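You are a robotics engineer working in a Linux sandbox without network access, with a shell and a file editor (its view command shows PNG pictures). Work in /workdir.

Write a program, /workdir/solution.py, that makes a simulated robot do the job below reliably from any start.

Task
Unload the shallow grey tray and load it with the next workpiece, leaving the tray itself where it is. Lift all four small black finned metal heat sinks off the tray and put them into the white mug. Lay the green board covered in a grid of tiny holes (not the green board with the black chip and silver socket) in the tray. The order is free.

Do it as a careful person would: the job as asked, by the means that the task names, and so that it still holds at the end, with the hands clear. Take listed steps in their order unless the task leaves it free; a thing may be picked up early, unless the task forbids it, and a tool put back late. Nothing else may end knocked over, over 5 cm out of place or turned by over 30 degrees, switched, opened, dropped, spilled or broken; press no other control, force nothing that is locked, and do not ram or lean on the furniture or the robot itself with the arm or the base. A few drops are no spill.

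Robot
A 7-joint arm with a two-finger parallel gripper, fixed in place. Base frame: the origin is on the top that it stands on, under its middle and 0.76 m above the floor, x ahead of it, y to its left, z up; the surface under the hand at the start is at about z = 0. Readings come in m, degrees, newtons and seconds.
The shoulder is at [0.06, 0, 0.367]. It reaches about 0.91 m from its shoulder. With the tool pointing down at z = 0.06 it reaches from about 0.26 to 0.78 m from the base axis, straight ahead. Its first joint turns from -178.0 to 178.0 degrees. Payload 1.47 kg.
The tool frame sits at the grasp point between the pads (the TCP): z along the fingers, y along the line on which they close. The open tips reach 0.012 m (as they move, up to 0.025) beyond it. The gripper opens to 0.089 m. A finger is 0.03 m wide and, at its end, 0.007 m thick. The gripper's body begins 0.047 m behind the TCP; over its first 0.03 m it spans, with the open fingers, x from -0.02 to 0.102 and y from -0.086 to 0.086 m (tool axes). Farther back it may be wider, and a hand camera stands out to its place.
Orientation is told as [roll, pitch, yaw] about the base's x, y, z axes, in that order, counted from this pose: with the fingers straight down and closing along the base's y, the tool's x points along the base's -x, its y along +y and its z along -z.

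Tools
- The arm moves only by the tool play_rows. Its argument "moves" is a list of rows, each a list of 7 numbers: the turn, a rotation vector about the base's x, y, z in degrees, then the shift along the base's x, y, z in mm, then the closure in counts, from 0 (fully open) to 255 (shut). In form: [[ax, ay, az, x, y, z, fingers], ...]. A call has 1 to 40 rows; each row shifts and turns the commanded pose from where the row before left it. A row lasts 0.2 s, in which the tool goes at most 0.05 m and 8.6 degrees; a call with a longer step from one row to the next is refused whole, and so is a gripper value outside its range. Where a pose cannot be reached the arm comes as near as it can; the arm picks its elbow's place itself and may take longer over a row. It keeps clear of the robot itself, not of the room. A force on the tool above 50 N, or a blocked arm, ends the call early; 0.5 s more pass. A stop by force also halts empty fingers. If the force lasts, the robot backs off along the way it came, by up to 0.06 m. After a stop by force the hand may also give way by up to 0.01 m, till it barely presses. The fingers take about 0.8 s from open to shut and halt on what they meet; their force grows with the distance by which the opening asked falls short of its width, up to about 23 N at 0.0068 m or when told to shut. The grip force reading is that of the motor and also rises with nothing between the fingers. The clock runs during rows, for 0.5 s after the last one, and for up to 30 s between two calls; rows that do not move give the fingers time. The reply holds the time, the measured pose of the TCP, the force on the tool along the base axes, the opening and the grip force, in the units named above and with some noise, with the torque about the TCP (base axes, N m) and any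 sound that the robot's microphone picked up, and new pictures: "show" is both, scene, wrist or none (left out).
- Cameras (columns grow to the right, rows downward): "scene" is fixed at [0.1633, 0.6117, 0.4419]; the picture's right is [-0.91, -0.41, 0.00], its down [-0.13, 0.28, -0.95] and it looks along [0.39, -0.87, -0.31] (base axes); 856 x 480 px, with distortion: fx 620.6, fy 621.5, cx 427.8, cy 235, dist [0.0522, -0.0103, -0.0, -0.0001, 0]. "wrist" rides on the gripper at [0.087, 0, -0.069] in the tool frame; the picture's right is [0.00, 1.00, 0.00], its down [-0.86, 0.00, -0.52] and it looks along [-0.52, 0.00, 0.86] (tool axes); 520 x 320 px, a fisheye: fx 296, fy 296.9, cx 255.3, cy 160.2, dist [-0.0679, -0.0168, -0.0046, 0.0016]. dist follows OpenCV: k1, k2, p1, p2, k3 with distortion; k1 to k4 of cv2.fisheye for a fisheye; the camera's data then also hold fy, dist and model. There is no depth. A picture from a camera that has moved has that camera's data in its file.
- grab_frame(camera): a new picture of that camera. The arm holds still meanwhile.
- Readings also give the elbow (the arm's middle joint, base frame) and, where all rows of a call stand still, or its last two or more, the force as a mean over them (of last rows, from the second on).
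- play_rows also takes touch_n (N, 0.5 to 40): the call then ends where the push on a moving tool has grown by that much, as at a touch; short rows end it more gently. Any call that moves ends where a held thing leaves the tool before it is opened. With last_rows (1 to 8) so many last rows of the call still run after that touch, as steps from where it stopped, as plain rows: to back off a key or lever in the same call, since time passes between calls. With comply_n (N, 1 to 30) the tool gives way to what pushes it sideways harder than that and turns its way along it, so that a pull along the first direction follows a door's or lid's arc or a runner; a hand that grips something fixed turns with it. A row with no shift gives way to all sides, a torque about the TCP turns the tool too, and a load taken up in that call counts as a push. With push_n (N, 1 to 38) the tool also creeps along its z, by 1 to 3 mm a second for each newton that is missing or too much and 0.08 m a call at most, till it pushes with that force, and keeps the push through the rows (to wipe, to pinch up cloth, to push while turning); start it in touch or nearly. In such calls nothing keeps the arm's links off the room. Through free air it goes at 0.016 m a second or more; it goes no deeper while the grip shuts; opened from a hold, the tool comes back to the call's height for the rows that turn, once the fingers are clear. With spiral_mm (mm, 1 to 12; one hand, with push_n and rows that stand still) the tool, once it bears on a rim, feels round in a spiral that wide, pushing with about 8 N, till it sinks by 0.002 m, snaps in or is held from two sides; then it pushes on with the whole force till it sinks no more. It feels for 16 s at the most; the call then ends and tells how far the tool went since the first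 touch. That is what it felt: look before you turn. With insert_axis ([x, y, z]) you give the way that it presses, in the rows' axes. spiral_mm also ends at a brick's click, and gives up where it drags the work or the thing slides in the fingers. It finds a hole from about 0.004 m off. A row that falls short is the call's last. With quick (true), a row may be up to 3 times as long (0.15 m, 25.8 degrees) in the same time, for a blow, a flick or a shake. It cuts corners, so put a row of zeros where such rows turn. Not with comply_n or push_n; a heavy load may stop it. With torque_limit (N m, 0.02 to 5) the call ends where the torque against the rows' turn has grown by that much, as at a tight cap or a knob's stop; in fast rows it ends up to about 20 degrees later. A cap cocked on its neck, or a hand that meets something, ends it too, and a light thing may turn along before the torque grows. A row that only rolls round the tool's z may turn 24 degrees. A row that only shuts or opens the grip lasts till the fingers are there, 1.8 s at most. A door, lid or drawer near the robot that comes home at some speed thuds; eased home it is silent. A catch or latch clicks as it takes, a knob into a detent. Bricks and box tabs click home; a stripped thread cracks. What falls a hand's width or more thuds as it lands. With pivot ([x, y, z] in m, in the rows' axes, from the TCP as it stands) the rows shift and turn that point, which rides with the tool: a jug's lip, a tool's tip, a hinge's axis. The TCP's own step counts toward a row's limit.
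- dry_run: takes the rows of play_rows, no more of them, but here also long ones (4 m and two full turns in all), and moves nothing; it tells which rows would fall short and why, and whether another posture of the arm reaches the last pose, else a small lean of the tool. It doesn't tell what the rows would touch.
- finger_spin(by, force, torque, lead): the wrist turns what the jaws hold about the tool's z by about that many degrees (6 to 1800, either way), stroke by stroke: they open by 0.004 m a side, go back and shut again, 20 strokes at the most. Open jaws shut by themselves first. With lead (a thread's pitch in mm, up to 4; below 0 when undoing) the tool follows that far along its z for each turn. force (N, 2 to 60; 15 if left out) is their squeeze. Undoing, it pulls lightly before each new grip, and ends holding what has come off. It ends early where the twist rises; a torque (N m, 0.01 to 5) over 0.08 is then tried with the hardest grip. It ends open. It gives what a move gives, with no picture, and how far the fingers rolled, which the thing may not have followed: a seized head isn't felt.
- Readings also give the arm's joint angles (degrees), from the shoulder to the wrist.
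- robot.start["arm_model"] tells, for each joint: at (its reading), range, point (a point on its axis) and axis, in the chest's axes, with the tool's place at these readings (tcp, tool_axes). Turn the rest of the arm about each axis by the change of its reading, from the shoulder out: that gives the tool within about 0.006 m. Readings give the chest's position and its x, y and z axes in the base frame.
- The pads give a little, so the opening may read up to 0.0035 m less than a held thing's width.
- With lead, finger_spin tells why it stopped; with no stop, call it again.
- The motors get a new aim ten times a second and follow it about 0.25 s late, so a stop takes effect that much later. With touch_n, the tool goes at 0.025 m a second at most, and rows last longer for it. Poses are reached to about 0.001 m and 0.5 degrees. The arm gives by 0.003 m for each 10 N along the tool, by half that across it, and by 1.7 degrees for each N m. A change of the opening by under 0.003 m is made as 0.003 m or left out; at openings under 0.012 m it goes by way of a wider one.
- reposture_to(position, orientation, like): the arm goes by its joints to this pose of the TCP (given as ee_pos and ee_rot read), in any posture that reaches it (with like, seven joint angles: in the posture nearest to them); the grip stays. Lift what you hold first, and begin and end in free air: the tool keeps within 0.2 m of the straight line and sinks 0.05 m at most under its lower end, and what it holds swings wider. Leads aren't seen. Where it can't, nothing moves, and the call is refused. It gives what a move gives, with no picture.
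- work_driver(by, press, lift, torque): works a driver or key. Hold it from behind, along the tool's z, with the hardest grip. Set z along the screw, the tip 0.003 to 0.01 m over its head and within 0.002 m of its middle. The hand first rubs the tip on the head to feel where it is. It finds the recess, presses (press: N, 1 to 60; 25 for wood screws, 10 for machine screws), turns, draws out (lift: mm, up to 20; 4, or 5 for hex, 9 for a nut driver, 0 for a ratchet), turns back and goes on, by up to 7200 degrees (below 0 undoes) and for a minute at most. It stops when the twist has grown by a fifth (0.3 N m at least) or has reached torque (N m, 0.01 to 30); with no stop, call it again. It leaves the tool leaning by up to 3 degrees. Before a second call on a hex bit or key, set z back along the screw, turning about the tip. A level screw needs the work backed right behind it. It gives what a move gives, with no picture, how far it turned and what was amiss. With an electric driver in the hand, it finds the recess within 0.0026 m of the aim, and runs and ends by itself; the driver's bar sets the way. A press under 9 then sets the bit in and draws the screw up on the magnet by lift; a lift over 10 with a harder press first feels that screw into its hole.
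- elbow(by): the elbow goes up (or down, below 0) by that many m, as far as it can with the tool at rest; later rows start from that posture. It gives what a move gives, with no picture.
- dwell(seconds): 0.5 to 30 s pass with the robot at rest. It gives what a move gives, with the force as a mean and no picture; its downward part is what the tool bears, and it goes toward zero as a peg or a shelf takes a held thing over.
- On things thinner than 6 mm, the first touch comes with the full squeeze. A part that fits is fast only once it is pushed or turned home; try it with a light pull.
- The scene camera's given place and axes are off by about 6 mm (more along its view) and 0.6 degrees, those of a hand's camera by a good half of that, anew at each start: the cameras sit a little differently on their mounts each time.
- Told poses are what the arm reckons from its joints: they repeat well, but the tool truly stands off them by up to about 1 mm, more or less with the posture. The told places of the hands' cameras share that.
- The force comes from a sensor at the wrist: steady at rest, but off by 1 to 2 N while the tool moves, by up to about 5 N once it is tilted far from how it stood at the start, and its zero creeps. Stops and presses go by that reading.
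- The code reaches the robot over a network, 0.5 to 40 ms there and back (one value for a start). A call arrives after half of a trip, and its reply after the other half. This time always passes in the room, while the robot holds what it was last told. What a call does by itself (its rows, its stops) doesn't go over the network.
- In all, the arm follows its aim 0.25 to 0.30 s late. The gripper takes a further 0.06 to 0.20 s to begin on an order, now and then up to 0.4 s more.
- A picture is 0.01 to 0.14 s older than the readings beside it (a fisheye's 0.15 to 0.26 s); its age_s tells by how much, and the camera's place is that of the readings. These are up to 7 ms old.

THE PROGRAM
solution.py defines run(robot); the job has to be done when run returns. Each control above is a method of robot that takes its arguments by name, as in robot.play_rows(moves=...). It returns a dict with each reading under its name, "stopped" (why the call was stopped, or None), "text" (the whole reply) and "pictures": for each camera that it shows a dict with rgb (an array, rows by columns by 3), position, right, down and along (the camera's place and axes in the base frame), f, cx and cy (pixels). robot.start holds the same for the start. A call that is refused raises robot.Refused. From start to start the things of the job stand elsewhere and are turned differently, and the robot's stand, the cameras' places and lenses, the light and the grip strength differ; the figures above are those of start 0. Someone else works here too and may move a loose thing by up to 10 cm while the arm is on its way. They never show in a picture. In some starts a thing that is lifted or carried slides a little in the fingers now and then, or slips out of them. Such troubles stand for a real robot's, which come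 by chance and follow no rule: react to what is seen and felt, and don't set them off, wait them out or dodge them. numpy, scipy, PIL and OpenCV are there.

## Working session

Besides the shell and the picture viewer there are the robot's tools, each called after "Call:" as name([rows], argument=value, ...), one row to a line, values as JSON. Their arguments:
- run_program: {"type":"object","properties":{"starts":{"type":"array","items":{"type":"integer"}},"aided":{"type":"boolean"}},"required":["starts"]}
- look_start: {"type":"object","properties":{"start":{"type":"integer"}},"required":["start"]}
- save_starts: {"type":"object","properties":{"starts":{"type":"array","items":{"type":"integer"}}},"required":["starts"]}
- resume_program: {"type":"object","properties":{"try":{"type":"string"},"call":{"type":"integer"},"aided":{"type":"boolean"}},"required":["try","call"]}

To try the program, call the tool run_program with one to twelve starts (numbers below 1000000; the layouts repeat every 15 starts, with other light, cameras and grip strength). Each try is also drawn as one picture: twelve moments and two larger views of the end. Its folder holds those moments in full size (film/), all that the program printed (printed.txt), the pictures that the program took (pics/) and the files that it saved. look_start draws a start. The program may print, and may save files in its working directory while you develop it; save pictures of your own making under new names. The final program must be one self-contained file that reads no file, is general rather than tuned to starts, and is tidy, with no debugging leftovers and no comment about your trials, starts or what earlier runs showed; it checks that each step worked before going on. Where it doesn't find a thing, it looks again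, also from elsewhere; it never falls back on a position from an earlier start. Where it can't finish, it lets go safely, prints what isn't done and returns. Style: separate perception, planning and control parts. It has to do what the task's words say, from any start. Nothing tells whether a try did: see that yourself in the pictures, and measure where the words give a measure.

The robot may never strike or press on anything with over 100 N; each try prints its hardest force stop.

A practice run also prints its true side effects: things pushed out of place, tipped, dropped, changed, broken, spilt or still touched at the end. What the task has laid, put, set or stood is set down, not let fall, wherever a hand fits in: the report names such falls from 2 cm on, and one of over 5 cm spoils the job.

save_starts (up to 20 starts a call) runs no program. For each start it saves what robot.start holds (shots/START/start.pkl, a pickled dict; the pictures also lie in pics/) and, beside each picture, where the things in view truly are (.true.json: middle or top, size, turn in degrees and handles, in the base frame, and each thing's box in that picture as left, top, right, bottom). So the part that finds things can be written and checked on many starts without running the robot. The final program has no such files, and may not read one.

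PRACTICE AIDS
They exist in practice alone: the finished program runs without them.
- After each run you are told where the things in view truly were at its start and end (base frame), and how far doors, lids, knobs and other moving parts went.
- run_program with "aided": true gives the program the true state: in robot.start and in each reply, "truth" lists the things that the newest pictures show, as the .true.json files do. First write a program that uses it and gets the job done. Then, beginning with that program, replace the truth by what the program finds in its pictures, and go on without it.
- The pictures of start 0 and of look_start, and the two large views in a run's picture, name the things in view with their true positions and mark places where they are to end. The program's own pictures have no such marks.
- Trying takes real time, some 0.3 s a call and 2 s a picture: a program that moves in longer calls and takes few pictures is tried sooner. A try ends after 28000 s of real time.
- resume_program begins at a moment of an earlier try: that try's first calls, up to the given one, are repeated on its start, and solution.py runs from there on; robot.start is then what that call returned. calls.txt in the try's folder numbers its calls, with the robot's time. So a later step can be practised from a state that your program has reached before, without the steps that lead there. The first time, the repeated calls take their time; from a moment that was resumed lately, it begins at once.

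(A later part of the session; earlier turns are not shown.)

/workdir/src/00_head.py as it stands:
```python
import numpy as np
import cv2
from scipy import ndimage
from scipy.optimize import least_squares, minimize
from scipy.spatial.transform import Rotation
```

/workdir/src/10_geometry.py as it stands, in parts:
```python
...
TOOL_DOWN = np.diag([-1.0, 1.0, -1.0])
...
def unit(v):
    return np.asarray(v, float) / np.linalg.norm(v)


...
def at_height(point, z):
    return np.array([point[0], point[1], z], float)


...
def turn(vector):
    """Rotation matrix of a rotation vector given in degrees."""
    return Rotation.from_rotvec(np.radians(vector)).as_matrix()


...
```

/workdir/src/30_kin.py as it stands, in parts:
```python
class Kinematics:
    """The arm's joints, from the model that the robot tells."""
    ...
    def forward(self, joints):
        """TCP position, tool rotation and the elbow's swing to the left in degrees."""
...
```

Call:
run_program(starts=[0,1,3,4,5,6,7,8], aided=true)

```text
start 0: the program ran to its end; ended at 161 s after 144 calls; force stops 0; side effects: none; picture: runs/007_start0/film.png
truly, at the start (base frame, m): heat sink middle [0.43, 0.043, 0.012], turned 180.0 degrees; mug middle [0.546, -0.269, 0.048], turned -30.0 degrees; heat sink middle [0.43, 0.008, 0.012], turned 180.0 degrees; heat sink middle [0.43, -0.028, 0.012], turned 180.0 degrees; heat sink middle [0.438, -0.069, 0.012], turned 176.0 degrees; perforated prototyping board middle [0.797, -0.02, 0.013], turned -171.0 degrees; grey battery tray top [0.43, -0.01, 0.003], turned -90.0 degrees; micro servo bag middle [0.687, -0.103, 0.032], turned -91.0 degrees; jumper wire bag middle [0.656, -0.098, 0.023], turned -173.0 degrees; usb lead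 bag middle [0.662, -0.127, 0.027], turned -173.0 degrees; blue case latch middle [0.635, 0.051, 0.036], turned to 24.0 degrees (shut 0.0, open 168.0); clear parts case middle [0.633, -0.014, 0.019], turned -173.0 degrees; parts case lid middle [0.656, -0.13, 0.015], turned to 191.4 degrees (shut 0.0, open 194.0); light sensor bag middle [0.7, -0.035, 0.004], turned 6.0 degrees; temperature sensor bag middle [0.701, -0.008, 0.006], turned 32.0 degrees; tilt sensor bag middle [0.659, -0.004, 0.004], turned 86.0 degrees
truly, at the end (base frame, m): heat sink middle [0.507, -0.204, 0.008], turned -113.0 degrees; mug middle [0.546, -0.269, 0.048], turned -30.0 degrees; heat sink middle [0.433, 0.008, 0.012], turned -180.0 degrees; heat sink middle [0.439, -0.068, 0.012], turned 176.0 degrees; perforated prototyping board middle [0.436, -0.009, 0.027], turned 180.0 degrees; grey battery tray top [0.431, -0.01, 0.003], turned -90.0 degrees; grey battery tray middle [0.431, -0.01, 0.006], turned -90.0 degrees; battery holder bag middle [0.525, -0.123, 0.008], turned 12.0 degrees; white mini breadboard middle [0.593, -0.042, 0.006], turned -177.0 degrees; buzzer bag middle [0.606, 0.011, 0.006], turned -87.0 degrees; blue case latch middle [0.635, 0.051, 0.036], turned to 24.0 degrees (shut 0.0, open 168.0); clear parts case middle [0.633, -0.014, 0.019], turned -173.0 degrees; jumper wire bag middle [0.656, -0.098, 0.023], turned -173.0 degrees; tilt sensor bag middle [0.659, -0.004, 0.004], turned 86.0 degrees; usb lead bag middle [0.662, -0.127, 0.027], turned -173.0 degrees; 220 ohm resistor bag middle [0.606, -0.2, 0.02], turned -131.0 degrees
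truly, parts that move: blue case latch turns from 0 (shut) to 168 (open) degrees: 24 at the start, 24 to 24 on the way, 24 at the end; parts case lid turns from 0 (shut) to 194 (open) degrees: 191.4 at the start, 191.4 to 191.4 on the way, 191.4 at the end; brown box flap turns from 0 (shut) to 150 (open) degrees: -0 at the start, -0 to -0 on the way, -0 at the end
ommanded pose is now the measured one']
STOP stopped in row 2: the arm was blocked (forearm on something outside); the commanded pose is now the measured one [ 0.4788 -0.1176  0.1484] 0.0381 ['stops so far: 28', 'stopped in row 2: the arm was blocked (forearm on something outside); the commanded pose is now the measured one']
STOP stopped in row 3: the arm was blocked (forearm on something outside); the commanded pose is now the measured one [ 0.4818 -0.1214  0.1487] 0.0381 ['stops so far: 29', 'stopped in row 3: the arm was blocked (forearm on something outside); the commanded pose is now the measured one']
grip 0.0 107.1
STOP stopped in row 2: the arm was blocked (forearm on something outside); the commanded pose is now the measured one [ 0.4879 -0.1269  0.1539] 0.0 ['stops so far: 30', 'stopped in row 2: the arm was blocked (forearm on something outside); the commanded pose is now the measured one']
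LOST lift
STOP stopped in row 8: the arm was blocked (forearm on something outside); the commanded pose is now the measured one [ 0.4722 -0.1105  0.1453] 0.0381 ['stops so far: 31', 'stopped in row 8: the arm was blocked (forearm on something outside); the commanded pose is now the measured one']
STOP stopped in row 3: the arm was blocked (forearm on something outside); the commanded pose is now the measured one [ 0.4772 -0.1181  0.1479] 0.0381 ['stops so far: 32', 'stopped in row 3: the arm was blocked (forearm on something outside); the commanded pose is now the measured one']
STOP stopped in row 2: the arm was blocked (forearm on something outside); the commanded pose is now the measured one [ 0.4803 -0.1217  0.1484] 0.0381 ['stops so far: 33', 'stopped in row 2: the arm was blocked (forearm on something outside); the commanded pose is now the measured one']
STOP stopped in row 3: the arm was blocked (forearm on something outside); the commanded pose is now the measured one [ 0.4834 -0.1258  0.1486] 0.0381 ['stops so far: 34', 'stopped in row 3: the arm was blocked (forearm on something outside); the commanded pose is now the measured one']
grip 0.0 119.5
STOP stopped in row 2: the arm was blocked (forearm on something outside); the commanded pose is now the measured one [ 0.4874 -0.1298  0.1531] 0.0 ['stops so far: 35', 'stopped in row 2: the arm was blocked (forearm on something outside); the commanded pose is now the measured one']
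LOST lift
tilt 1
grip 0.0024 143.9
  held [-0.     0.024  0.024] 1 0.0024
END [0.436, -0.009, 0.027] [0.43, -0.01, 0.003]

start 1: the program ran to its end; ended at 184 s after 157 calls; force stops 0; side effects: none; picture: runs/007_start1/film.png
truly, at the start (base frame, m): heat sink middle [0.309, 0.37, 0.012], turned -135.0 degrees; mug middle [0.611, 0.231, 0.048], turned 15.0 degrees; heat sink middle [0.334, 0.345, 0.012], turned -135.0 degrees; heat sink middle [0.359, 0.32, 0.012], turned -135.0 degrees; heat sink middle [0.384, 0.295, 0.012], turned -135.0 degrees; perforated prototyping board middle [0.613, 0.585, 0.013], turned -126.0 degrees; grey battery tray top [0.346, 0.332, 0.003], turned -45.0 degrees; blue case latch middle [0.448, 0.52, 0.036], turned to 24.0 degrees (shut 0.0, open 168.0); grey battery tray middle [0.346, 0.332, 0.006], turned -45.0 degrees; buzzer bag middle [0.456, 0.472, 0.006], turned -42.0 degrees
truly, at the end (base frame, m): mug middle [0.611, 0.231, 0.048], turned 15.0 degrees; perforated prototyping board middle [0.348, 0.335, 0.011], turned -135.0 degrees; grey battery tray top [0.346, 0.332, 0.003], turned -45.0 degrees; grey battery tray middle [0.346, 0.332, 0.006], turned -45.0 degrees; battery holder bag middle [0.496, 0.319, 0.008], turned 58.0 degrees; white mini breadboard middle [0.485, 0.425, 0.006], turned -131.0 degrees; buzzer bag middle [0.457, 0.472, 0.006], turned -42.0 degrees; blue case latch middle [0.448, 0.52, 0.036], turned to 24.0 degrees (shut 0.0, open 168.0); clear parts case middle [0.493, 0.473, 0.019], turned -128.0 degrees; jumper wire bag middle [0.568, 0.43, 0.023], turned -128.0 degrees; tilt sensor bag middle [0.504, 0.499, 0.004], turned 131.0 degrees; usb lead bag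 middle [0.593, 0.413, 0.027], turned -128.0 degrees; 220 ohm resistor bag middle [0.605, 0.322, 0.02], turned -86.0 degrees; parts case lid middle [0.592, 0.408, 0.015], turned to 191.4 degrees (shut 0.0, open 194.0); push button bag middle [0.503, 0.532, 0.006], turned -5.0 degrees; black laptop middle [0.419, 0.077, 0.011], turned -89.0 degrees
truly, parts that move: blue case latch turns from 0 (shut) to 168 (open) degrees: 24 at the start, 24 to 24 on the way, 24 at the end; parts case lid turns from 0 (shut) to 194 (open) degrees: 191.4 at the start, 191.4 to 191.4 on the way, 191.4 at the end; brown box flap turns from 0 (shut) to 150 (open) degrees: -0 at the start, -0 to -0 on the way, -0 at the end
grip 0.0229 32.4
  held [-0.002 -0.     0.024] 0 0.0229
  release at 0.0742 0.0229
SINK [0.594 0.226 0.015] -135.0 0 t 43.4 tcp [0.5926 0.2263 0.074 ]
grip 0.0229 55.3
SINK [0.594 0.226 0.015] -135.0 0 t 60.5 tcp [0.5927 0.2259 0.1545]
  held [-0.     0.     0.027] 0 0.0229
  release at 0.0741 0.0229
SINK [0.593 0.226 0.031] -135.0 0 t 66.8 tcp [0.5929 0.2255 0.0742]
grip 0.0231 78.8
SINK [0.593 0.226 0.031] -135.0 0 t 83.8 tcp [0.5935 0.2257 0.155 ]
  held [ 0.    -0.     0.024] 0 0.0229
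  release at 0.0737 0.0229
grip 0.0229 102.9
SINK [0.593 0.226 0.031] -135.0 0 t 107.5 tcp [0.594  0.2252 0.1546]
SINK [0.593 0.227 0.047] -135.0 0 t 107.5 tcp [0.594  0.2252 0.1546]
  held [ 0.001 -0.     0.024] 0 0.0229
  release at 0.0866 0.0229
tilt 18
grip 0.0027 141.1
MOVED perforated prototyping board [0.595 0.561 0.106] -> [0.492 0.467 0.015] -126.0 -126.0 t 147.3 tcp [0.4348 0.4079 0.1207]
STOP stopped in row 9: the held thing left the tool; the commanded pose is now the measured one [0.4348 0.4079 0.1207] 0.0 ['chest axes: [[1.0, 0.0, 0.0], [0.0, 1.0, 0.0], [0.0, 0.0, 1.0]]', 'stopped in row 9: the held thing left the tool; the commanded pose is now the measured one']
LOST board
tilt 0
grip 0.0027 167.8
  held [0.    0.024 0.023] 1 0.0023
END [0.348, 0.335, 0.011] [0.346, 0.332, 0.003]

start 3: the program ran to its end; ended at 158 s after 134 calls; force stops 0; side effects: none; picture: runs/007_start3/film.png
truly, at the start (base frame, m): heat sink middle [0.309, 0.37, 0.012], turned -135.0 degrees; mug middle [0.611, 0.231, 0.048], turned 15.0 degrees; heat sink middle [0.334, 0.345, 0.012], turned -135.0 degrees; heat sink middle [0.359, 0.32, 0.012], turned -135.0 degrees; heat sink middle [0.384, 0.295, 0.012], turned -135.0 degrees; perforated prototyping board middle [0.613, 0.585, 0.013], turned -126.0 degrees; grey battery tray top [0.346, 0.332, 0.003], turned -45.0 degrees; grey battery tray middle [0.346, 0.332, 0.006], turned -45.0 degrees
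truly, at the end (base frame, m): mug middle [0.611, 0.231, 0.048], turned 15.0 degrees; perforated prototyping board middle [0.345, 0.329, 0.011], turned -135.0 degrees; grey battery tray top [0.345, 0.331, 0.003], turned -45.0 degrees; grey battery tray middle [0.345, 0.331, 0.006], turned -45.0 degrees; battery holder bag middle [0.496, 0.319, 0.008], turned 58.0 degrees; white mini breadboard middle [0.484, 0.425, 0.006], turned -131.0 degrees; buzzer bag middle [0.456, 0.472, 0.006], turned -42.0 degrees; blue case latch middle [0.448, 0.52, 0.036], turned to 24.0 degrees (shut 0.0, open 168.0); clear parts case middle [0.493, 0.473, 0.019], turned -128.0 degrees; jumper wire bag middle [0.568, 0.43, 0.023], turned -128.0 degrees; tilt sensor bag middle [0.504, 0.499, 0.004], turned 131.0 degrees; usb lead bag middle [0.593, 0.414, 0.027], turned -128.0 degrees; 220 ohm resistor bag middle [0.605, 0.322, 0.02], turned -86.0 degrees; parts case lid middle [0.592, 0.408, 0.015], turned to 191.4 degrees (shut 0.0, open 194.0); push button bag middle [0.504, 0.53, 0.006], turned -6.0 degrees; black laptop middle [0.419, 0.077, 0.011], turned -89.0 degrees
truly, parts that move: blue case latch turns from 0 (shut) to 168 (open) degrees: 24 at the start, 24 to 24 on the way, 24 at the end; parts case lid turns from 0 (shut) to 194 (open) degrees: 191.4 at the start, 191.4 to 191.4 on the way, 191.4 at the end; brown box flap turns from 0 (shut) to 150 (open) degrees: -0 at the start, -0 to -0 on the way, -0 at the end
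grip 0.0232 32.0
  held [-0.001 -0.     0.023] 0 0.0232
  release at 0.0739 0.0232
SINK [0.59  0.224 0.015] -141.0 0 t 43.4 tcp [0.593  0.2269 0.0743]
grip 0.0227 55.5
SINK [0.59  0.224 0.015] -141.0 0 t 60.8 tcp [0.5934 0.2263 0.1546]
  held [ 0.    -0.001  0.024] 0 0.0227
  release at 0.0735 0.0227
SINK [0.593 0.226 0.031] -136.0 0 t 66.6 tcp [0.5934 0.2265 0.0737]
grip 0.0227 78.9
SINK [0.59  0.224 0.015] -141.0 0 t 84.0 tcp [0.5941 0.226  0.1543]
SINK [0.593 0.226 0.031] -136.0 0 t 84.0 tcp [0.5941 0.226  0.1543]
  held [ 0.001 -0.     0.023] 0 0.0227
  release at 0.0734 0.0227
grip 0.0232 102.4
SINK [0.593 0.226 0.031] -136.0 0 t 107.2 tcp [0.5951 0.2255 0.1548]
SINK [0.593 0.226 0.047] -135.0 0 t 107.2 tcp [0.5951 0.2255 0.1548]
  held [0.002 0.    0.024] 0 0.0232
  release at 0.0864 0.0232
tilt 18
grip 0.0024 139.3
  held [-0.001  0.025  0.024] 0 0.0024
END [0.345, 0.329, 0.011] [0.346, 0.332, 0.003]

start 4: the program ran to its end; ended at 162 s after 134 calls; force stops 0; side effects: none; picture: runs/007_start4/film.png
truly, at the start (base frame, m): heat sink middle [0.53, 0.043, 0.012], turned 180.0 degrees; mug middle [0.645, -0.269, 0.048], turned -30.0 degrees; heat sink middle [0.53, 0.008, 0.012], turned 180.0 degrees; heat sink middle [0.53, -0.028, 0.012], turned 180.0 degrees; heat sink middle [0.53, -0.063, 0.012], turned 180.0 degrees; perforated prototyping board middle [0.897, -0.021, 0.013], turned -172.0 degrees; grey battery tray top [0.53, -0.01, 0.003], turned -90.0 degrees; enter key middle [0.279, -0.247, 0.022], slid to -0.0 (shut 0.0, open 0.002); laptop lid middle [0.393, -0.397, 0.138], turned to 106.0 degrees (shut 0.0, open 125.0); laptop power button middle [0.264, -0.33, 0.022], slid to -0.0 (shut 0.0, open 0.002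); transistor bag middle [0.15, -0.207, 0.005]; black laptop middle [0.401, -0.242, 0.011], turned -134.0 degrees; torch middle [0.3, -0.32, 0.58], turned -170.0 degrees; laptop charger mains plug middle [0.17, -0.453, 0.1], turned 180.0 degrees; board power switch middle [0.057, -0.241, 0.022], slid to 0.0 (shut 0.0, open 0.012); red usb stick middle [0.184, -0.366, 0.004], turned -165.0 degrees
truly, at the end (base frame, m): mug middle [0.645, -0.269, 0.048], turned -30.0 degrees; perforated prototyping board middle [0.531, -0.009, 0.011], turned 180.0 degrees; grey battery tray top [0.53, -0.01, 0.003], turned -90.0 degrees; grey battery tray middle [0.53, -0.01, 0.006], turned -90.0 degrees; battery holder bag middle [0.626, -0.125, 0.008], turned 13.0 degrees; white mini breadboard middle [0.693, -0.043, 0.006], turned -177.0 degrees; buzzer bag middle [0.706, 0.01, 0.006], turned -87.0 degrees; blue case latch middle [0.735, 0.05, 0.036], turned to 24.0 degrees (shut 0.0, open 168.0); clear parts case middle [0.733, -0.014, 0.019], turned -173.0 degrees; jumper wire bag middle [0.756, -0.098, 0.023], turned -173.0 degrees; tilt sensor bag middle [0.759, -0.004, 0.004], turned 86.0 degrees; usb lead bag middle [0.762, -0.128, 0.027], turned -173.0 degrees; 220 ohm resistor bag middle [0.705, -0.2, 0.02], turned -131.0 degrees; parts case lid middle [0.756, -0.131, 0.015], turned to 191.4 degrees (shut 0.0, open 194.0); push button bag middle [0.782, 0.018, 0.006], turned -51.0 degrees; black laptop middle [0.401, -0.242, 0.011], turned -134.0 degrees
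truly, parts that move: enter key slides from 0 (shut) to 2 (open) mm: -0 at the start, -0 to -0 on the way, -0 at the end; laptop lid turns from 0 (shut) to 125 (open) degrees: 106 at the start, 106 to 106 on the way, 106 at the end; laptop power button slides from 0 (shut) to 2 (open) mm: -0 at the start, -0 to -0 on the way, -0 at the end; board power switch slides from 0 (shut) to 12 (open) mm: 0 at the start, 0 to 0 on the way, 0 at the end; blue case latch turns from 0 (shut) to 168 (open) degrees: 24 at the start, 24 to 24 on the way, 24 at the end; parts case lid turns from 0 (shut) to 194 (open) degrees: 191.4 at the start, 191.4 to 191.4 on the way, 191.4 at the end; brown box flap turns from 0 (shut) to 150 (open) degrees: -0 at the start, -0 to -0 on the way, -0 at the end
grip 0.0229 37.1
  held [0.    0.    0.024] 0 0.0229
  release at 0.074 0.0229
SINK [ 0.629 -0.26   0.015] 178.0 0 t 48.3 tcp [ 0.6294 -0.2595  0.0742]
grip 0.0231 60.6
SINK [ 0.629 -0.26   0.015] 178.0 0 t 65.9 tcp [ 0.6292 -0.2604  0.1544]
  held [ 0.    -0.     0.024] 0 0.0231
  release at 0.0732 0.0231
SINK [ 0.631 -0.259  0.031] -177.0 0 t 71.7 tcp [ 0.6296 -0.2609  0.074 ]
grip 0.0229 83.9
SINK [ 0.631 -0.259  0.031] -177.0 0 t 89.0 tcp [ 0.6282 -0.2606  0.1543]
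  held [ 0.002 -0.     0.024] 0 0.0229
  release at 0.0736 0.0229
grip 0.0229 106.8
SINK [ 0.631 -0.259  0.031] -177.0 0 t 111.7 tcp [ 0.6287 -0.2611  0.1544]
SINK [ 0.628 -0.26   0.047] 179.0 0 t 111.7 tcp [ 0.6287 -0.2611  0.1544]
  held [0.001 0.    0.025] 0 0.0229
  release at 0.0881 0.0229
tilt 28
MOVED torn brown carton [ 0.895 -0.112  0.033] -> [ 0.886 -0.116  0.033] -168.0 -157.0 t 143.3 tcp [ 0.8632 -0.0276  0.0351]
grip 0.0024 143.3
MOVED torn brown carton [ 0.886 -0.116  0.033] -> [ 0.876 -0.12   0.044] -157.0 -160.0 t 144.8 tcp [ 0.8486 -0.0289  0.0614]
MOVED torn brown carton [ 0.876 -0.12   0.044] -> [ 0.886 -0.118  0.033] -160.0 -164.0 t 146.5 tcp [ 0.8213 -0.0332  0.1142]
  held [0.002 0.025 0.024] 0 0.0024
END [0.531, -0.009, 0.011] [0.53, -0.01, 0.003]

start 5: the program ran to its end; ended at 156 s after 134 calls; force stops 0; side effects: none; picture: runs/007_start5/film.png
truly, at the start (base frame, m): heat sink middle [0.309, 0.37, 0.012], turned -135.0 degrees; mug middle [0.611, 0.231, 0.048], turned 15.0 degrees; heat sink middle [0.334, 0.345, 0.012], turned -135.0 degrees; heat sink middle [0.359, 0.32, 0.012], turned -135.0 degrees; heat sink middle [0.384, 0.295, 0.012], turned -135.0 degrees; perforated prototyping board middle [0.613, 0.585, 0.013], turned -126.0 degrees; grey battery tray top [0.346, 0.332, 0.003], turned -45.0 degrees; grey battery tray middle [0.346, 0.332, 0.006], turned -45.0 degrees
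truly, at the end (base frame, m): mug middle [0.611, 0.231, 0.048], turned 15.0 degrees; perforated prototyping board middle [0.344, 0.329, 0.011], turned -135.0 degrees; grey battery tray top [0.344, 0.33, 0.003], turned -45.0 degrees; grey battery tray middle [0.344, 0.33, 0.006], turned -45.0 degrees; battery holder bag middle [0.496, 0.319, 0.008], turned 58.0 degrees; white mini breadboard middle [0.484, 0.425, 0.006], turned -131.0 degrees; buzzer bag middle [0.456, 0.472, 0.006], turned -42.0 degrees; blue case latch middle [0.448, 0.52, 0.036], turned to 24.0 degrees (shut 0.0, open 168.0); clear parts case middle [0.493, 0.473, 0.019], turned -128.0 degrees; jumper wire bag middle [0.568, 0.43, 0.023], turned -128.0 degrees; tilt sensor bag middle [0.504, 0.499, 0.004], turned 131.0 degrees; usb lead bag middle [0.593, 0.414, 0.027], turned -128.0 degrees; 220 ohm resistor bag middle [0.605, 0.322, 0.02], turned -86.0 degrees; parts case lid middle [0.592, 0.408, 0.015], turned to 191.4 degrees (shut 0.0, open 194.0); push button bag middle [0.504, 0.53, 0.006], turned -6.0 degrees; black laptop middle [0.419, 0.077, 0.011], turned -89.0 degrees
truly, parts that move: blue case latch turns from 0 (shut) to 168 (open) degrees: 24 at the start, 24 to 24 on the way, 24 at the end; parts case lid turns from 0 (shut) to 194 (open) degrees: 191.4 at the start, 191.4 to 191.4 on the way, 191.4 at the end; brown box flap turns from 0 (shut) to 150 (open) degrees: -0 at the start, -0 to -0 on the way, -0 at the end
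grip 0.023 31.8
  held [-0.001  0.     0.023] 0 0.023
  release at 0.0733 0.023
SINK [0.594 0.227 0.015] -133.0 0 t 43.0 tcp [0.5924 0.2266 0.0734]
grip 0.023 55.1
SINK [0.594 0.227 0.015] -133.0 0 t 60.2 tcp [0.5927 0.2257 0.1545]
  held [-0.     0.001  0.022] 0 0.0227
  release at 0.0733 0.0227
SINK [0.593 0.226 0.031] -137.0 0 t 66.1 tcp [0.5933 0.2259 0.0734]
grip 0.0227 78.2
SINK [0.593 0.226 0.031] -137.0 0 t 83.1 tcp [0.5935 0.2259 0.1546]
  held [0.001 0.001 0.023] 0 0.0227
  release at 0.0739 0.0227
grip 0.023 101.1
SINK [0.592 0.227 0.047] -135.0 0 t 106.0 tcp [0.5948 0.2256 0.1541]
  held [ 0.001 -0.     0.023] 0 0.023
  release at 0.0857 0.023
tilt 18
grip 0.0026 137.7
  held [-0.     0.025  0.023] 0 0.0026
END [0.344, 0.329, 0.011] [0.346, 0.332, 0.003]

start 6: the program ran to its end; ended at 161 s after 134 calls; force stops 0; side effects: none; picture: runs/007_start6/film.png
truly, at the start (base frame, m): heat sink middle [0.53, 0.043, 0.012], turned -180.0 degrees; mug middle [0.646, -0.269, 0.048], turned -30.0 degrees; heat sink middle [0.53, 0.008, 0.012], turned -180.0 degrees; heat sink middle [0.53, -0.028, 0.012], turned -180.0 degrees; heat sink middle [0.53, -0.063, 0.012], turned -180.0 degrees; perforated prototyping board middle [0.897, -0.02, 0.013], turned -171.0 degrees; grey battery tray top [0.53, -0.01, 0.003], turned -90.0 degrees; grey battery tray middle [0.53, -0.01, 0.006], turned -90.0 degrees
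truly, at the end (base frame, m): mug middle [0.646, -0.269, 0.048], turned -30.0 degrees; perforated prototyping board middle [0.53, -0.01, 0.011], turned -180.0 degrees; grey battery tray top [0.53, -0.01, 0.003], turned -90.0 degrees; grey battery tray middle [0.53, -0.01, 0.006], turned -90.0 degrees; battery holder bag middle [0.626, -0.125, 0.008], turned 13.0 degrees; white mini breadboard middle [0.693, -0.042, 0.006], turned -176.0 degrees; buzzer bag middle [0.706, 0.011, 0.006], turned -87.0 degrees; blue case latch middle [0.735, 0.051, 0.036], turned to 24.0 degrees (shut 0.0, open 168.0); clear parts case middle [0.733, -0.014, 0.019], turned -173.0 degrees; jumper wire bag middle [0.756, -0.098, 0.023], turned -173.0 degrees; tilt sensor bag middle [0.759, -0.004, 0.004], turned 86.0 degrees; usb lead bag middle [0.762, -0.127, 0.027], turned -173.0 degrees; 220 ohm resistor bag middle [0.706, -0.2, 0.02], turned -131.0 degrees; parts case lid middle [0.756, -0.13, 0.015], turned to 191.4 degrees (shut 0.0, open 194.0); push button bag middle [0.782, 0.018, 0.006], turned -51.0 degrees; black laptop middle [0.401, -0.242, 0.011], turned -134.0 degrees
truly, parts that move: blue case latch turns from 0 (shut) to 168 (open) degrees: 24 at the start, 24 to 24 on the way, 24 at the end; parts case lid turns from 0 (shut) to 194 (open) degrees: 191.4 at the start, 191.4 to 191.4 on the way, 191.4 at the end; brown box flap turns from 0 (shut) to 150 (open) degrees: -0 at the start, -0 to -0 on the way, -0 at the end
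grip 0.0231 32.6
  held [-0.001 -0.     0.023] 0 0.0231
  release at 0.0734 0.0231
SINK [ 0.63  -0.26   0.015] -178.0 0 t 44.2 tcp [ 0.6295 -0.2596  0.0735]
grip 0.0231 56.8
SINK [ 0.63  -0.26   0.015] -178.0 0 t 62.8 tcp [ 0.63   -0.2595  0.1549]
  held [-0.001 -0.     0.023] 0 0.0231
  release at 0.0728 0.0231
SINK [ 0.631 -0.267  0.031] 178.0 0 t 69.6 tcp [ 0.6299 -0.2597  0.0737]
grip 0.0228 82.0
SINK [ 0.631 -0.267  0.031] 178.0 0 t 87.1 tcp [ 0.6303 -0.2601  0.1541]
  held [0.    0.001 0.023] 0 0.0228
  release at 0.0735 0.0228
grip 0.0231 105.5
SINK [ 0.631 -0.259  0.047] 180.0 0 t 110.3 tcp [ 0.6301 -0.2603  0.154 ]
  held [ 0.    -0.     0.023] 0 0.0231
  release at 0.0855 0.0231
tilt 28
MOVED torn brown carton [ 0.895 -0.112  0.033] -> [ 0.887 -0.116  0.033] -168.0 -158.0 t 143.4 tcp [ 0.863  -0.0259  0.035 ]
grip 0.0027 143.4
MOVED torn brown carton [ 0.887 -0.116  0.033] -> [ 0.876 -0.12   0.044] -158.0 -160.0 t 145.0 tcp [ 0.8488 -0.0278  0.0611]
MOVED torn brown carton [ 0.876 -0.12   0.044] -> [ 0.885 -0.118  0.033] -160.0 -163.0 t 146.6 tcp [ 0.8207 -0.0322  0.114 ]
  held [-0.     0.024  0.025] 1 0.0024
END [0.53, -0.01, 0.011] [0.53, -0.01, 0.003]

start 7: the program ran to its end; ended at 153 s after 134 calls; force stops 0; side effects: none; picture: runs/007_start7/film.png
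truly, at the start (base frame, m): heat sink middle [0.309, 0.37, 0.012], turned -135.0 degrees; mug middle [0.611, 0.231, 0.048], turned 15.0 degrees; heat sink middle [0.334, 0.345, 0.012], turned -135.0 degrees; heat sink middle [0.359, 0.32, 0.012], turned -135.0 degrees; heat sink middle [0.384, 0.295, 0.012], turned -135.0 degrees; perforated prototyping board middle [0.613, 0.585, 0.013], turned -126.0 degrees; grey battery tray top [0.346, 0.332, 0.003], turned -45.0 degrees; grey battery tray middle [0.346, 0.332, 0.006], turned -45.0 degrees; battery holder bag middle [0.496, 0.319, 0.008], turned 58.0 degrees; black laptop middle [0.419, 0.077, 0.011], turned -89.0 degrees; white mini breadboard middle [0.484, 0.425, 0.006], turned -131.0 degrees; buzzer bag middle [0.456, 0.472, 0.006], turned -42.0 degrees; blue case latch middle [0.448, 0.52, 0.036], turned to 24.0 degrees (shut 0.0, open 168.0); clear parts case middle [0.493, 0.473, 0.019], turned -128.0 degrees; enter key middle [0.337, -0.012, 0.022], slid to -0.0 (shut 0.0, open 0.002); jumper wire bag middle [0.568, 0.43, 0.023], turned -128.0 degrees
truly, at the end (base frame, m): mug middle [0.611, 0.231, 0.048], turned 15.0 degrees; perforated prototyping board middle [0.347, 0.332, 0.011], turned -135.0 degrees; grey battery tray top [0.346, 0.332, 0.003], turned -45.0 degrees; grey battery tray middle [0.346, 0.332, 0.006], turned -45.0 degrees; battery holder bag middle [0.496, 0.319, 0.008], turned 58.0 degrees; white mini breadboard middle [0.484, 0.425, 0.006], turned -131.0 degrees; buzzer bag middle [0.456, 0.472, 0.006], turned -42.0 degrees; blue case latch middle [0.448, 0.52, 0.036], turned to 24.0 degrees (shut 0.0, open 168.0); clear parts case middle [0.493, 0.473, 0.019], turned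 -128.0 degrees; jumper wire bag middle [0.568, 0.43, 0.023], turned -128.0 degrees; tilt sensor bag middle [0.504, 0.499, 0.004], turned 131.0 degrees; usb lead bag middle [0.593, 0.414, 0.027], turned -128.0 degrees; 220 ohm resistor bag middle [0.605, 0.322, 0.02], turned -86.0 degrees; parts case lid middle [0.592, 0.408, 0.015], turned to 191.4 degrees (shut 0.0, open 194.0); push button bag middle [0.504, 0.53, 0.006], turned -6.0 degrees; black laptop middle [0.419, 0.077, 0.011], turned -89.0 degrees
truly, parts that move: blue case latch turns from 0 (shut) to 168 (open) degrees: 24 at the start, 24 to 24 on the way, 24 at the end; enter key slides from 0 (shut) to 2 (open) mm: -0 at the start, -0 to -0 on the way, -0 at the end; parts case lid turns from 0 (shut) to 194 (open) degrees: 191.4 at the start, 191.4 to 191.4 on the way, 191.4 at the end; brown box flap turns from 0 (shut) to 150 (open) degrees: -0 at the start, -0 to -0 on the way, -0 at the end
grip 0.0228 31.2
  held [-0.001  0.001  0.023] 0 0.0228
  release at 0.0737 0.0228
SINK [0.594 0.227 0.015] -135.0 0 t 42.2 tcp [0.592  0.2265 0.0736]
grip 0.0232 54.0
SINK [0.594 0.227 0.015] -135.0 0 t 59.0 tcp [0.5927 0.2256 0.154 ]
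  held [-0.001  0.001  0.023] 0 0.0228
  release at 0.0736 0.0228
SINK [0.598 0.226 0.031] -136.0 0 t 64.8 tcp [0.5927 0.2259 0.0736]
grip 0.0232 76.5
SINK [0.594 0.227 0.015] -135.0 0 t 81.4 tcp [0.5931 0.2255 0.1542]
SINK [0.598 0.226 0.031] -136.0 0 t 81.4 tcp [0.5931 0.2255 0.1542]
  held [-0.     0.001  0.025] 0 0.0228
  release at 0.0738 0.0228
grip 0.0228 99.0
SINK [0.597 0.226 0.031] -136.0 0 t 103.7 tcp [0.5939 0.2255 0.1542]
SINK [0.594 0.227 0.047] -135.0 0 t 103.7 tcp [0.5939 0.2255 0.1542]
  held [0.001 0.001 0.023] 0 0.0228
  release at 0.0857 0.0228
tilt 18
grip 0.0023 135.2
  held [-0.001  0.026  0.025] 0 0.0023
END [0.347, 0.332, 0.011] [0.346, 0.332, 0.003]

start 8: the program ran to its end; ended at 166 s after 134 calls; force stops 0; side effects: none; picture: runs/007_start8/film.png
truly, at the start (base frame, m): heat sink middle [0.53, 0.043, 0.012], turned -180.0 degrees; mug middle [0.646, -0.269, 0.048], turned -30.0 degrees; heat sink middle [0.53, 0.008, 0.012], turned -180.0 degrees; heat sink middle [0.53, -0.028, 0.012], turned -180.0 degrees; heat sink middle [0.53, -0.063, 0.012], turned -180.0 degrees; perforated prototyping board middle [0.897, -0.02, 0.013], turned -171.0 degrees; grey battery tray top [0.53, -0.01, 0.003], turned -90.0 degrees; blue case latch middle [0.735, 0.051, 0.036], turned to 24.0 degrees (shut 0.0, open 168.0); white mini breadboard middle [0.693, -0.042, 0.006], turned -177.0 degrees; jumper wire bag middle [0.756, -0.098, 0.023], turned -173.0 degrees; clear parts case middle [0.733, -0.014, 0.019], turned -173.0 degrees; micro servo bag middle [0.787, -0.103, 0.032], turned -91.0 degrees; buzzer bag middle [0.706, 0.011, 0.006], turned -87.0 degrees; usb lead bag middle [0.762, -0.127, 0.027],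 turned -173.0 degrees; battery holder bag middle [0.626, -0.125, 0.008], turned 13.0 degrees; parts case lid middle [0.756, -0.13, 0.015], turned to 191.4 degrees (shut 0.0, open 194.0)
truly, at the end (base frame, m): mug middle [0.646, -0.269, 0.048], turned -30.0 degrees; perforated prototyping board middle [0.527, -0.01, 0.011], turned 180.0 degrees; grey battery tray top [0.528, -0.01, 0.003], turned -90.0 degrees; grey battery tray middle [0.528, -0.01, 0.006], turned -90.0 degrees; battery holder bag middle [0.626, -0.125, 0.008], turned 13.0 degrees; white mini breadboard middle [0.693, -0.042, 0.006], turned -176.0 degrees; buzzer bag middle [0.706, 0.011, 0.006], turned -87.0 degrees; blue case latch middle [0.735, 0.051, 0.036], turned to 24.0 degrees (shut 0.0, open 168.0); clear parts case middle [0.733, -0.014, 0.019], turned -173.0 degrees; jumper wire bag middle [0.756, -0.098, 0.023], turned -173.0 degrees; tilt sensor bag middle [0.759, -0.004, 0.004], turned 86.0 degrees; usb lead bag middle [0.762, -0.127, 0.027], turned -173.0 degrees; 220 ohm resistor bag middle [0.706, -0.2, 0.02], turned -131.0 degrees; parts case lid middle [0.756, -0.13, 0.015], turned to 191.4 degrees (shut 0.0, open 194.0); push button bag middle [0.782, 0.018, 0.006], turned -51.0 degrees; black laptop middle [0.401, -0.242, 0.011], turned -134.0 degrees
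truly, parts that move: blue case latch turns from 0 (shut) to 168 (open) degrees: 24 at the start, 24 to 24 on the way, 24 at the end; parts case lid turns from 0 (shut) to 194 (open) degrees: 191.4 at the start, 191.4 to 191.4 on the way, 191.4 at the end; brown box flap turns from 0 (shut) to 150 (open) degrees: -0 at the start, -0 to -0 on the way, -0 at the end
grip 0.0228 37.8
  held [ 0.    -0.     0.025] 0 0.0228
  release at 0.0726 0.0228
SINK [ 0.63  -0.26   0.015] 180.0 0 t 50.8 tcp [ 0.6298 -0.2601  0.0731]
grip 0.0232 63.2
SINK [ 0.63  -0.26   0.015] 180.0 0 t 68.6 tcp [ 0.63   -0.261   0.1536]
  held [0.001 0.    0.023] 0 0.0232
  release at 0.0731 0.0232
SINK [ 0.63  -0.259  0.031] 180.0 0 t 74.5 tcp [ 0.6304 -0.261   0.0734]
grip 0.0228 87.0
SINK [ 0.63  -0.259  0.031] 180.0 0 t 92.2 tcp [ 0.6304 -0.2614  0.1534]
  held [ 0.001 -0.     0.023] 0 0.0228
  release at 0.0733 0.0228
grip 0.0232 111.0
SINK [ 0.63  -0.259  0.031] 180.0 0 t 115.8 tcp [ 0.6301 -0.2616  0.1534]
SINK [ 0.63  -0.259  0.047] 179.0 0 t 115.8 tcp [ 0.6301 -0.2616  0.1534]
  held [0.002 0.    0.023] 0 0.0228
  release at 0.0852 0.0228
tilt 28
MOVED torn brown carton [ 0.895 -0.112  0.033] -> [ 0.886 -0.116  0.033] -168.0 -159.0 t 148.2 tcp [ 0.8626 -0.0263  0.035 ]
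grip 0.0024 148.2
  held [0.    0.024 0.024] 0 0.0024
END [0.527, -0.01, 0.011] [0.53, -0.01, 0.003]
```

```bash
cd /workdir; cut -c1-150 runs/007_start0/printed.txt | head -8; python3 - <<'E'
import pickle,numpy as np
exec(open('src/00_head.py').read()+open('src/10_geometry.py').read()+open('src/30_kin.py').read())
for s in (0,1,4):
    K=Kinematics(pickle.load(open(f'shots/{s}/start.pkl','rb')))
    L=pickle.load(open(f'runs/007_start{s}/log.pkl','rb'))
    for i,l in enumerate(L):
        if l['cam']=='scene' or (s==0 and i>8) or (s>0 and 8<i<20) or i>25: continue
        st=l['state']; print(s,i,l['tag'],np.round(st['ee_pos'],2),np.round(st['joint angles']).astype(int),'sw %.0f'%K.forward(st['joint angles'])[2],np.round(st['elbow'],2))
E
```

```text
grip 0.0228 36.8
STOP stopped in row 9: the arm was blocked (forearm on something outside); the commanded pose is now the measured one [ 0.4938 -0.1498  0.1556] 0.0228
STOP stopped in row 2: the arm was blocked; the commanded pose is now the measured one [ 0.4994 -0.1556  0.1593] 0.0228 ['stops so far: 2', 'stopped i
  held [-0.     0.     0.023] 1 0.0228
STOP stopped in row 3: the arm was blocked (forearm on something outside); the commanded pose is now the measured one [ 0.5046 -0.1609  0.1622] 0.0228
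STOP stopped in row 4: the arm was blocked (forearm on something outside); the commanded pose is now the measured one [ 0.5101 -0.1657  0.1649] 0.0228
  release at 0.1649 0.0228
SINK [ 0.507 -0.204  0.008] -113.0 0 t 46.0 tcp [ 0.5099 -0.1643  0.1653]
0 0 survey [ 0.43 -0.02  0.23] [ -70   -9   53  140   37   59 -131] sw 8 [0.09 0.03 0.66]
0 1 survey [ 0.6  -0.01  0.23] [-41  16  40 123 -19  30  12] sw -11 [ 0.17 -0.05  0.64]
0 2 survey [ 0.59 -0.1   0.22] [-32  23  24 108 -12  51  78] sw -9 [ 0.2  -0.06  0.62]
0 3 survey [ 0.5  -0.08  0.22] [-69   9  58 130  -4  46 -99] sw -8 [ 0.13 -0.05  0.65]
0 4 tray [ 0.43 -0.02  0.15] [ -79   10   67  146   18   36 -117] sw -9 [ 0.12 -0.06  0.65]
0 6 hover [0.43 0.04 0.13] [-48  10  52 149 -17  26 -71] sw -8 [ 0.14 -0.03  0.65]
0 7 overmug [ 0.49 -0.15  0.16] [-62  20  43 130 -22  37 -94] sw -13 [ 0.15 -0.1   0.63]
0 8 tray [ 0.43 -0.02  0.15] [ -79   10   67  146   18   36 -117] sw -9 [ 0.12 -0.06  0.65]
1 0 survey [0.36 0.32 0.23] [ -73  -15  106  128   45   62 -129] sw 15 [0.08 0.1  0.65]
1 1 survey [0.46 0.46 0.23] [-74 -52 108 102  62  55 -32] sw 50 [0.04 0.25 0.53]
1 2 survey [0.51 0.4  0.22] [-90 -63 104  87  61  79  44] sw 61 [0.11 0.27 0.49]
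1 3 survey [0.45 0.35 0.22] [ -85  -33  117  111   40   60 -121] sw 29 [0.09 0.18 0.6 ]
1 4 tray [0.35 0.33 0.15] [ -84  -24  123  131   55   52 -135] sw 20 [0.09 0.15 0.62]
1 6 hover [0.31 0.37 0.13] [ -64  -32  121  131   45   40 -111] sw 27 [0.02 0.18 0.6 ]
1 7 overmug [0.59 0.23 0.15] [-114  -48  127   99   45   57 -140] sw 36 [0.2  0.2  0.54]
1 8 tray [0.35 0.32 0.15] [ -88  -22  128  131   52   50 -134] sw 17 [0.1  0.14 0.63]
1 20 tray [0.35 0.32 0.15] [ -99  -18  139  132   46   47 -129] sw 12 [0.11 0.12 0.63]
1 22 board [0.58 0.55 0.16] [-103  -61  139   79   72   25  -43] sw 35 [0.16 0.26 0.47]
1 23 board [0.57 0.56 0.1 ] [-104  -69  143   74   76   21  -44] sw 35 [0.16 0.27 0.43]
1 24 pre [0.57 0.53 0.14] [-112  -62  144   68   47   45 -122] sw 31 [0.19 0.24 0.47]
1 25 pre [0.59 0.55 0.08] [-117  -71  148   58   46   43 -119] sw 31 [0.22 0.25 0.42]
4 0 survey [ 0.53 -0.02  0.23] [  45   24  -64  118   49   70 -135] sw 23 [0.19 0.07 0.62]
4 1 survey [ 0.71 -0.01  0.23] [ 49  54 -69  94  63  58 -36] sw 50 [0.26 0.16 0.52]
4 2 survey [ 0.69 -0.1   0.22] [ 32  65 -73  75  61  81  43] sw 61 [0.32 0.1  0.48]
4 3 survey [ 0.6  -0.08  0.22] [  39   37  -59  104   41   64 -126] sw 32 [0.24 0.09 0.59]
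4 4 tray [ 0.53 -0.02  0.15] [  39   30  -53  122   54   58 -138] sw 24 [0.22 0.08 0.6 ]
4 6 hover [0.53 0.04 0.13] [  61   36  -57  125   46   44 -117] sw 30 [0.19 0.15 0.59]
4 7 overmug [ 0.63 -0.26  0.15] [  11   55  -50   84   45   63 -139] sw 39 [0.32 0.01 0.51]
4 8 tray [ 0.53 -0.02  0.15] [  36   28  -49  122   52   56 -137] sw 21 [0.22 0.07 0.61]
4 20 tray [ 0.53 -0.02  0.15] [  28   24  -40  123   46   52 -134] sw 15 [0.22 0.04 0.62]
4 22 board [ 0.85 -0.02  0.16] [ 26  68 -43  68  69  30 -36] sw 39 [0.33 0.09 0.44]
4 23 board [ 0.85 -0.    0.1 ] [ 24  75 -40  62  69  25 -34] sw 39 [0.34 0.09 0.4 ]
4 24 pre [ 0.81 -0.03  0.13] [  18   60  -29   75   56   30 -135] sw 25 [0.33 0.06 0.48]
4 25 pre [ 0.84 -0.03  0.08] [  13   72  -28   60   54   30 -130] sw 26 [0.35 0.04 0.41]
```

```bash
cd /workdir; cat > src/20_picture.py <<'E'
# ---------------------------------------------------------------------------
# Perception: cameras
# ---------------------------------------------------------------------------

def box_corners(xs, ys, zs):
    return np.array([[x, y, z] for x in xs for y in ys for z in zs])


def finger_reach(opening):
    """How far the fingertips stand out beyond the TCP."""
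    return 0.025 - 0.013 * (opening / FULL_OPENING) ** 3


def finger_boxes(opening):
    """Corners of boxes round the fingers and their links, in the tool frame."""
    half, tip = opening / 2, finger_reach(opening)
    parts = [((-0.017, 0.017), (-0.002, 0.009), (-0.045, 0.002)),
             ((-0.015, 0.015), (0.000, 0.016), (-0.050, -0.008)),
             ((-0.018, 0.018), (0.000, 0.024), (-0.075, -0.038)),
             ((-0.012, 0.012), (0.010, 0.055), (-0.075, -0.050))]
    return [box_corners(xs, sign * (half + np.array(ys)), tip + np.array(zs))
            for xs, ys, zs in parts for sign in (1, -1)]


class Picture:
    """A picture, its camera, and the hand's pose if the camera rides on it."""

    def __init__(self, data, hand=None, opening=FULL_OPENING):
        self.data, self.hand, self.opening = data, hand, opening
        self.focal = np.array([data["f"], data.get("fy", data["f"])])
        self.middle = np.array([data["cx"], data["cy"]])
        self.dist = np.array(data.get("dist", np.zeros(5)), float)
        self.fisheye = data.get("model") == "fisheye"
        rgb = cv2.GaussianBlur(np.asarray(data["rgb"], np.float32), (0, 0), 0.7)
        self.white = float(np.percentile(rgb.mean(axis=2), 98))
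        self.rgb = rgb / self.white
        self.light = np.log(self.rgb.mean(axis=2) + 0.03)
        logs = np.log(self.rgb + 0.06)
        self.green = logs[..., 1] - (logs[..., 0] + logs[..., 2]) / 2
        self.warm = logs[..., 0] - logs[..., 2]
        self.remount(np.zeros(6))

    def mounted(self, error):
        """Camera place and axes, given its mount's shift (m) and turn (degrees)."""
        axes = np.array([self.data[k] for k in ("right", "down", "along")], float)
        position = np.array(self.data["position"], float)
        return position + error[:3] @ axes, turn(error[3:]).T @ axes

    def remount(self, error):
        self.position, self.axes = self.mounted(error)
        self.usable = np.ones(self.light.shape, np.float32)
        if self.hand is not None:
            for corners in finger_boxes(self.opening):
                self.hide(corners)
        if self.fisheye:
            v, u = np.indices(self.light.shape)
            self.usable[np.hypot(u - self.middle[0], v - self.middle[1]) > 0.92 * self.focal[0]] = 0

    def hide(self, corners):
        """Leave out what a convex thing, given in the tool frame, covers."""
        pixels = self.project(self.hand[0] + corners @ self.hand[1].T)
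        cv2.fillConvexPoly(self.usable, cv2.convexHull(np.round(pixels).astype(np.int32)), 0.0)

    def project(self, points):
        local = (np.asarray(points) - self.position) @ self.axes.T
        xy, depth, k = local[..., :2], local[..., 2], self.dist
        radius = np.maximum(np.hypot(xy[..., 0], xy[..., 1]), 1e-9)
        if self.fisheye:
            angle = np.minimum(np.arctan2(radius, depth), 1.25)
            a = angle ** 2
            bent = angle * (1 + a * (k[0] + a * (k[1] + a * (k[2] + a * k[3]))))
        else:
            slope = np.minimum(radius / np.maximum(depth, 1e-6), 1.5)
            a = slope ** 2
            bent = slope * (1 + a * (k[0] + a * (k[1] + a * k[4])))
        return xy * (bent / radius)[..., None] * self.focal + self.middle

    def read(self, image, pixels):
        """Values of one of this picture's images at pixels; zero outside of it."""
        grid = np.asarray(pixels, np.float32)
        rows = grid.reshape(-1, grid.shape[-2], 2)
        values = cv2.remap(image, rows, None, cv2.INTER_LINEAR)
        return values.reshape(grid.shape[:-1] + image.shape[2:])

    def shows(self, pixels):
        return self.read(self.usable, pixels) > 0.99

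    def pixel_size(self, point):
        return float(np.linalg.norm(point - self.position) / self.focal[0])


def plan_grid(centre, half_width, step):
    """Points of a level square; columns run along x and rows along y."""
    offsets = np.arange(-round(half_width / step), round(half_width / step) + 1) * step
    x, y = np.meshgrid(offsets, offsets)
    return np.asarray(centre) + np.stack([x, y, np.zeros_like(x)], axis=-1)


def landmarks(picture, grid):
    """Spots with texture in the picture as seen from above: places and descriptors."""
    pixels = picture.project(grid)
    image = picture.read(np.sqrt(picture.rgb.mean(axis=2)), pixels)
    image = np.clip(235 * image, 0, 255).astype(np.uint8)
    mask = cv2.erode(picture.shows(pixels).astype(np.uint8), np.ones((11, 11), np.uint8))
    sift = cv2.SIFT_create(1500, contrastThreshold=0.02)
    spots = {(k.pt, k.size) for k in sift.detect(image, mask) if k.size < 12}
    spots, looks = sift.compute(image, [cv2.KeyPoint(*pt, size, 0) for pt, size in sorted(spots)])
    if looks is None:
        return np.zeros((0, 3)), np.zeros((0, 128), np.float32)
    cells = np.array([[*k.pt, 0.0] for k in spots]) - [0.25, 0.25, 0.0]
    return grid[0, 0] + cells * (grid[0, 1, 0] - grid[0, 0, 0]), looks


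def mount_error(pictures, centre):
    """How the hand camera is off its told place: the error with which the sight lines
    to the same spots, from differently turned pictures, meet best."""
    grid = plan_grid(at_height(centre, 0.012), 0.32, 0.001)
    marks = [landmarks(p, grid) for p in pictures]
    pairs = []
    for i, j in combinations(range(len(pictures)), 2):
        (here, a), (there, b) = marks[i], marks[j]
        if min(len(a), len(b)) < 2:
            continue
        unlike = cdist(a, b) + 1e4 * (cdist(here, there) > 0.04)
        best, second = np.partition(unlike, 1, axis=1)[:, :2].T
        good = (best < 0.75 * second) & (best < 260)
        rays = [(points - pictures[k].position) @ pictures[k].axes.T
                for k, points in ((i, here[good]), (j, there[unlike.argmin(axis=1)[good]]))]
        pairs.append((i, j, *rays))

    def gaps(error):
        cameras = [p.mounted(error * MOUNT_SPREAD) for p in pictures]
        out = [error]
        for i, j, a, b in pairs:
            across = np.cross(a @ cameras[i][1], b @ cameras[j][1])
            across /= np.linalg.norm(across, axis=1, keepdims=True)
            out.append(across @ (cameras[i][0] - cameras[j][0]) / 0.001)
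        return np.concatenate(out)

    error = np.zeros(6)
    for scale in (3.0, 1.0, 0.6):
        error = least_squares(gaps, error, loss="cauchy", f_scale=scale).x
    agreeing = int(np.sum(np.abs(gaps(error)[6:]) < 1.0))
    return error * MOUNT_SPREAD if agreeing >= 40 else None
E
cat > src/00_head.py <<'E'
from dataclasses import dataclass, replace
from itertools import combinations

import cv2
import numpy as np
from scipy.optimize import least_squares, minimize
from scipy.spatial.distance import cdist
from scipy.spatial.transform import Rotation

FULL_OPENING = 0.089
MOUNT_SPREAD = np.array([0.003, 0.003, 0.003, 0.35, 0.35, 0.35])


E
cat > dev/load.py <<'E'
import glob,pickle,json,time,sys
for f in sorted(glob.glob('/workdir/src/*.py')): exec(compile(open(f).read(),f,'exec'))
np.set_printoptions(precision=3,suppress=True,linewidth=200)
def pic_of(l,err=None):
    s=l['state']
    if l['cam']=='scene': return Picture(l['pic'])
    R=Rotation.from_euler('xyz',s['ee_rot'],degrees=True).as_matrix()@TOOL_DOWN
    p=Picture(l['pic'],(np.array(s['ee_pos']),R),s['opening'])
    if err is not None: p.remount(err)
    return p
def truth(l,name): return [t for t in l['truth'] if name in t['name'] and (name!='tray' or 'top' in t)]
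def rgb8(p): return np.clip(255*p.rgb**.7,0,255).astype(np.uint8)
def sheet(ims,cols,path='/tmp/c.png'):
    ims=list(ims)
    while len(ims)%cols: ims.append(ims[0]*0)
    cv2.imwrite(path,np.vstack([np.hstack(ims[i:i+cols]) for i in range(0,len(ims),cols)])[...,::-1])
E
cat > /tmp/t.py <<'E'
exec(open('/workdir/dev/load.py').read())
E={}
for s in (0,1,3,4,5,6,7,8):
    L=pickle.load(open(f'runs/007_start{s}/log.pkl','rb'))
    c=np.array(truth(L[0],'tray')[0]['top']); c=c+0.15*unit(c*[1,1,0])
    for idx in ([0,1,2,3],[0,1,2],[i for i,l in enumerate(L) if l['tag'] in('survey','board')]):
        t=time.time(); e=mount_error([pic_of(L[i]) for i in idx],c); print(s,len(idx),e*[1e3,1e3,1e3,1,1,1],'%.1fs'%(time.time()-t))
        E.setdefault(s,e)
pickle.dump(E,open('/tmp/E.pkl','wb'))
L=pickle.load(open(f'runs/007_start6/log.pkl','rb'))
ims=[]
for i in (0,1,2,3,6,7,22,23,25):
    p=pic_of(L[i],E[6]); im=rgb8(p); im[p.usable==0,0]=120; ims.append(im)
sheet(ims,3)
E
python3 /tmp/t.py
```

```text
0 4 [-0.797  2.815  3.851 -0.299 -0.191 -0.547] 0.6s
0 3 [-0.063  5.95  -0.313 -0.28  -0.122 -0.847] 0.3s
0 6 [-1.18   1.392  4.48  -0.252 -0.264 -0.358] 0.7s
1 4 [-2.681  6.684  4.588 -0.174  0.209 -0.683] 0.5s
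1 3 [-2.326 13.171 -0.209  0.037  0.563 -1.551] 0.3s
1 8 [-3.093  2.501  7.657 -0.215 -0.015 -0.008] 1.1s
3 4 [ 0.488  4.336 -9.048 -0.219  0.046 -0.078] 0.4s
3 3 [ 0.302  3.55  -7.541 -0.242  0.06   0.092] 0.3s
3 6 [ 0.062  2.485 -7.929 -0.129 -0.067  0.322] 0.6s
4 4 [ 0.466  5.697  0.25  -0.258  0.289 -0.62 ] 0.4s
4 3 [-0.043  0.304  3.911 -0.563  0.156 -0.088] 0.3s
4 6 [-0.03   1.626  2.986 -0.043 -0.016  0.067] 0.7s
5 4 [ 2.577  1.883 -8.804 -0.087  0.216 -0.074] 0.4s
5 3 [ 1.503  0.707 -6.385 -0.118  0.342  0.04 ] 0.3s
5 6 [ 2.697  1.434 -8.187  0.006  0.131  0.086] 0.6s
6 4 [-0.275  1.613 -6.058  0.085  0.028  0.132] 0.5s
6 3 [ 0.373  3.428 -8.814  0.056  0.048 -0.034] 0.3s
6 6 [-0.31  -0.873 -5.025  0.075 -0.133  0.415] 0.7s
7 4 [ 2.271  2.146  0.756 -0.17   0.226 -0.205] 0.5s
7 3 [ 2.341  1.544  0.345 -0.187  0.185 -0.077] 0.3s
7 6 [ 1.981  0.005  1.382 -0.292  0.167 -0.018] 0.7s
8 4 [  2.026   4.466 -10.827  -0.257   0.204  -0.046] 0.4s
8 3 [  1.892   4.221 -10.097  -0.232   0.207   0.035] 0.3s
8 6 [ 1.841  2.638 -9.873 -0.304  0.137  0.194] 0.6s
```

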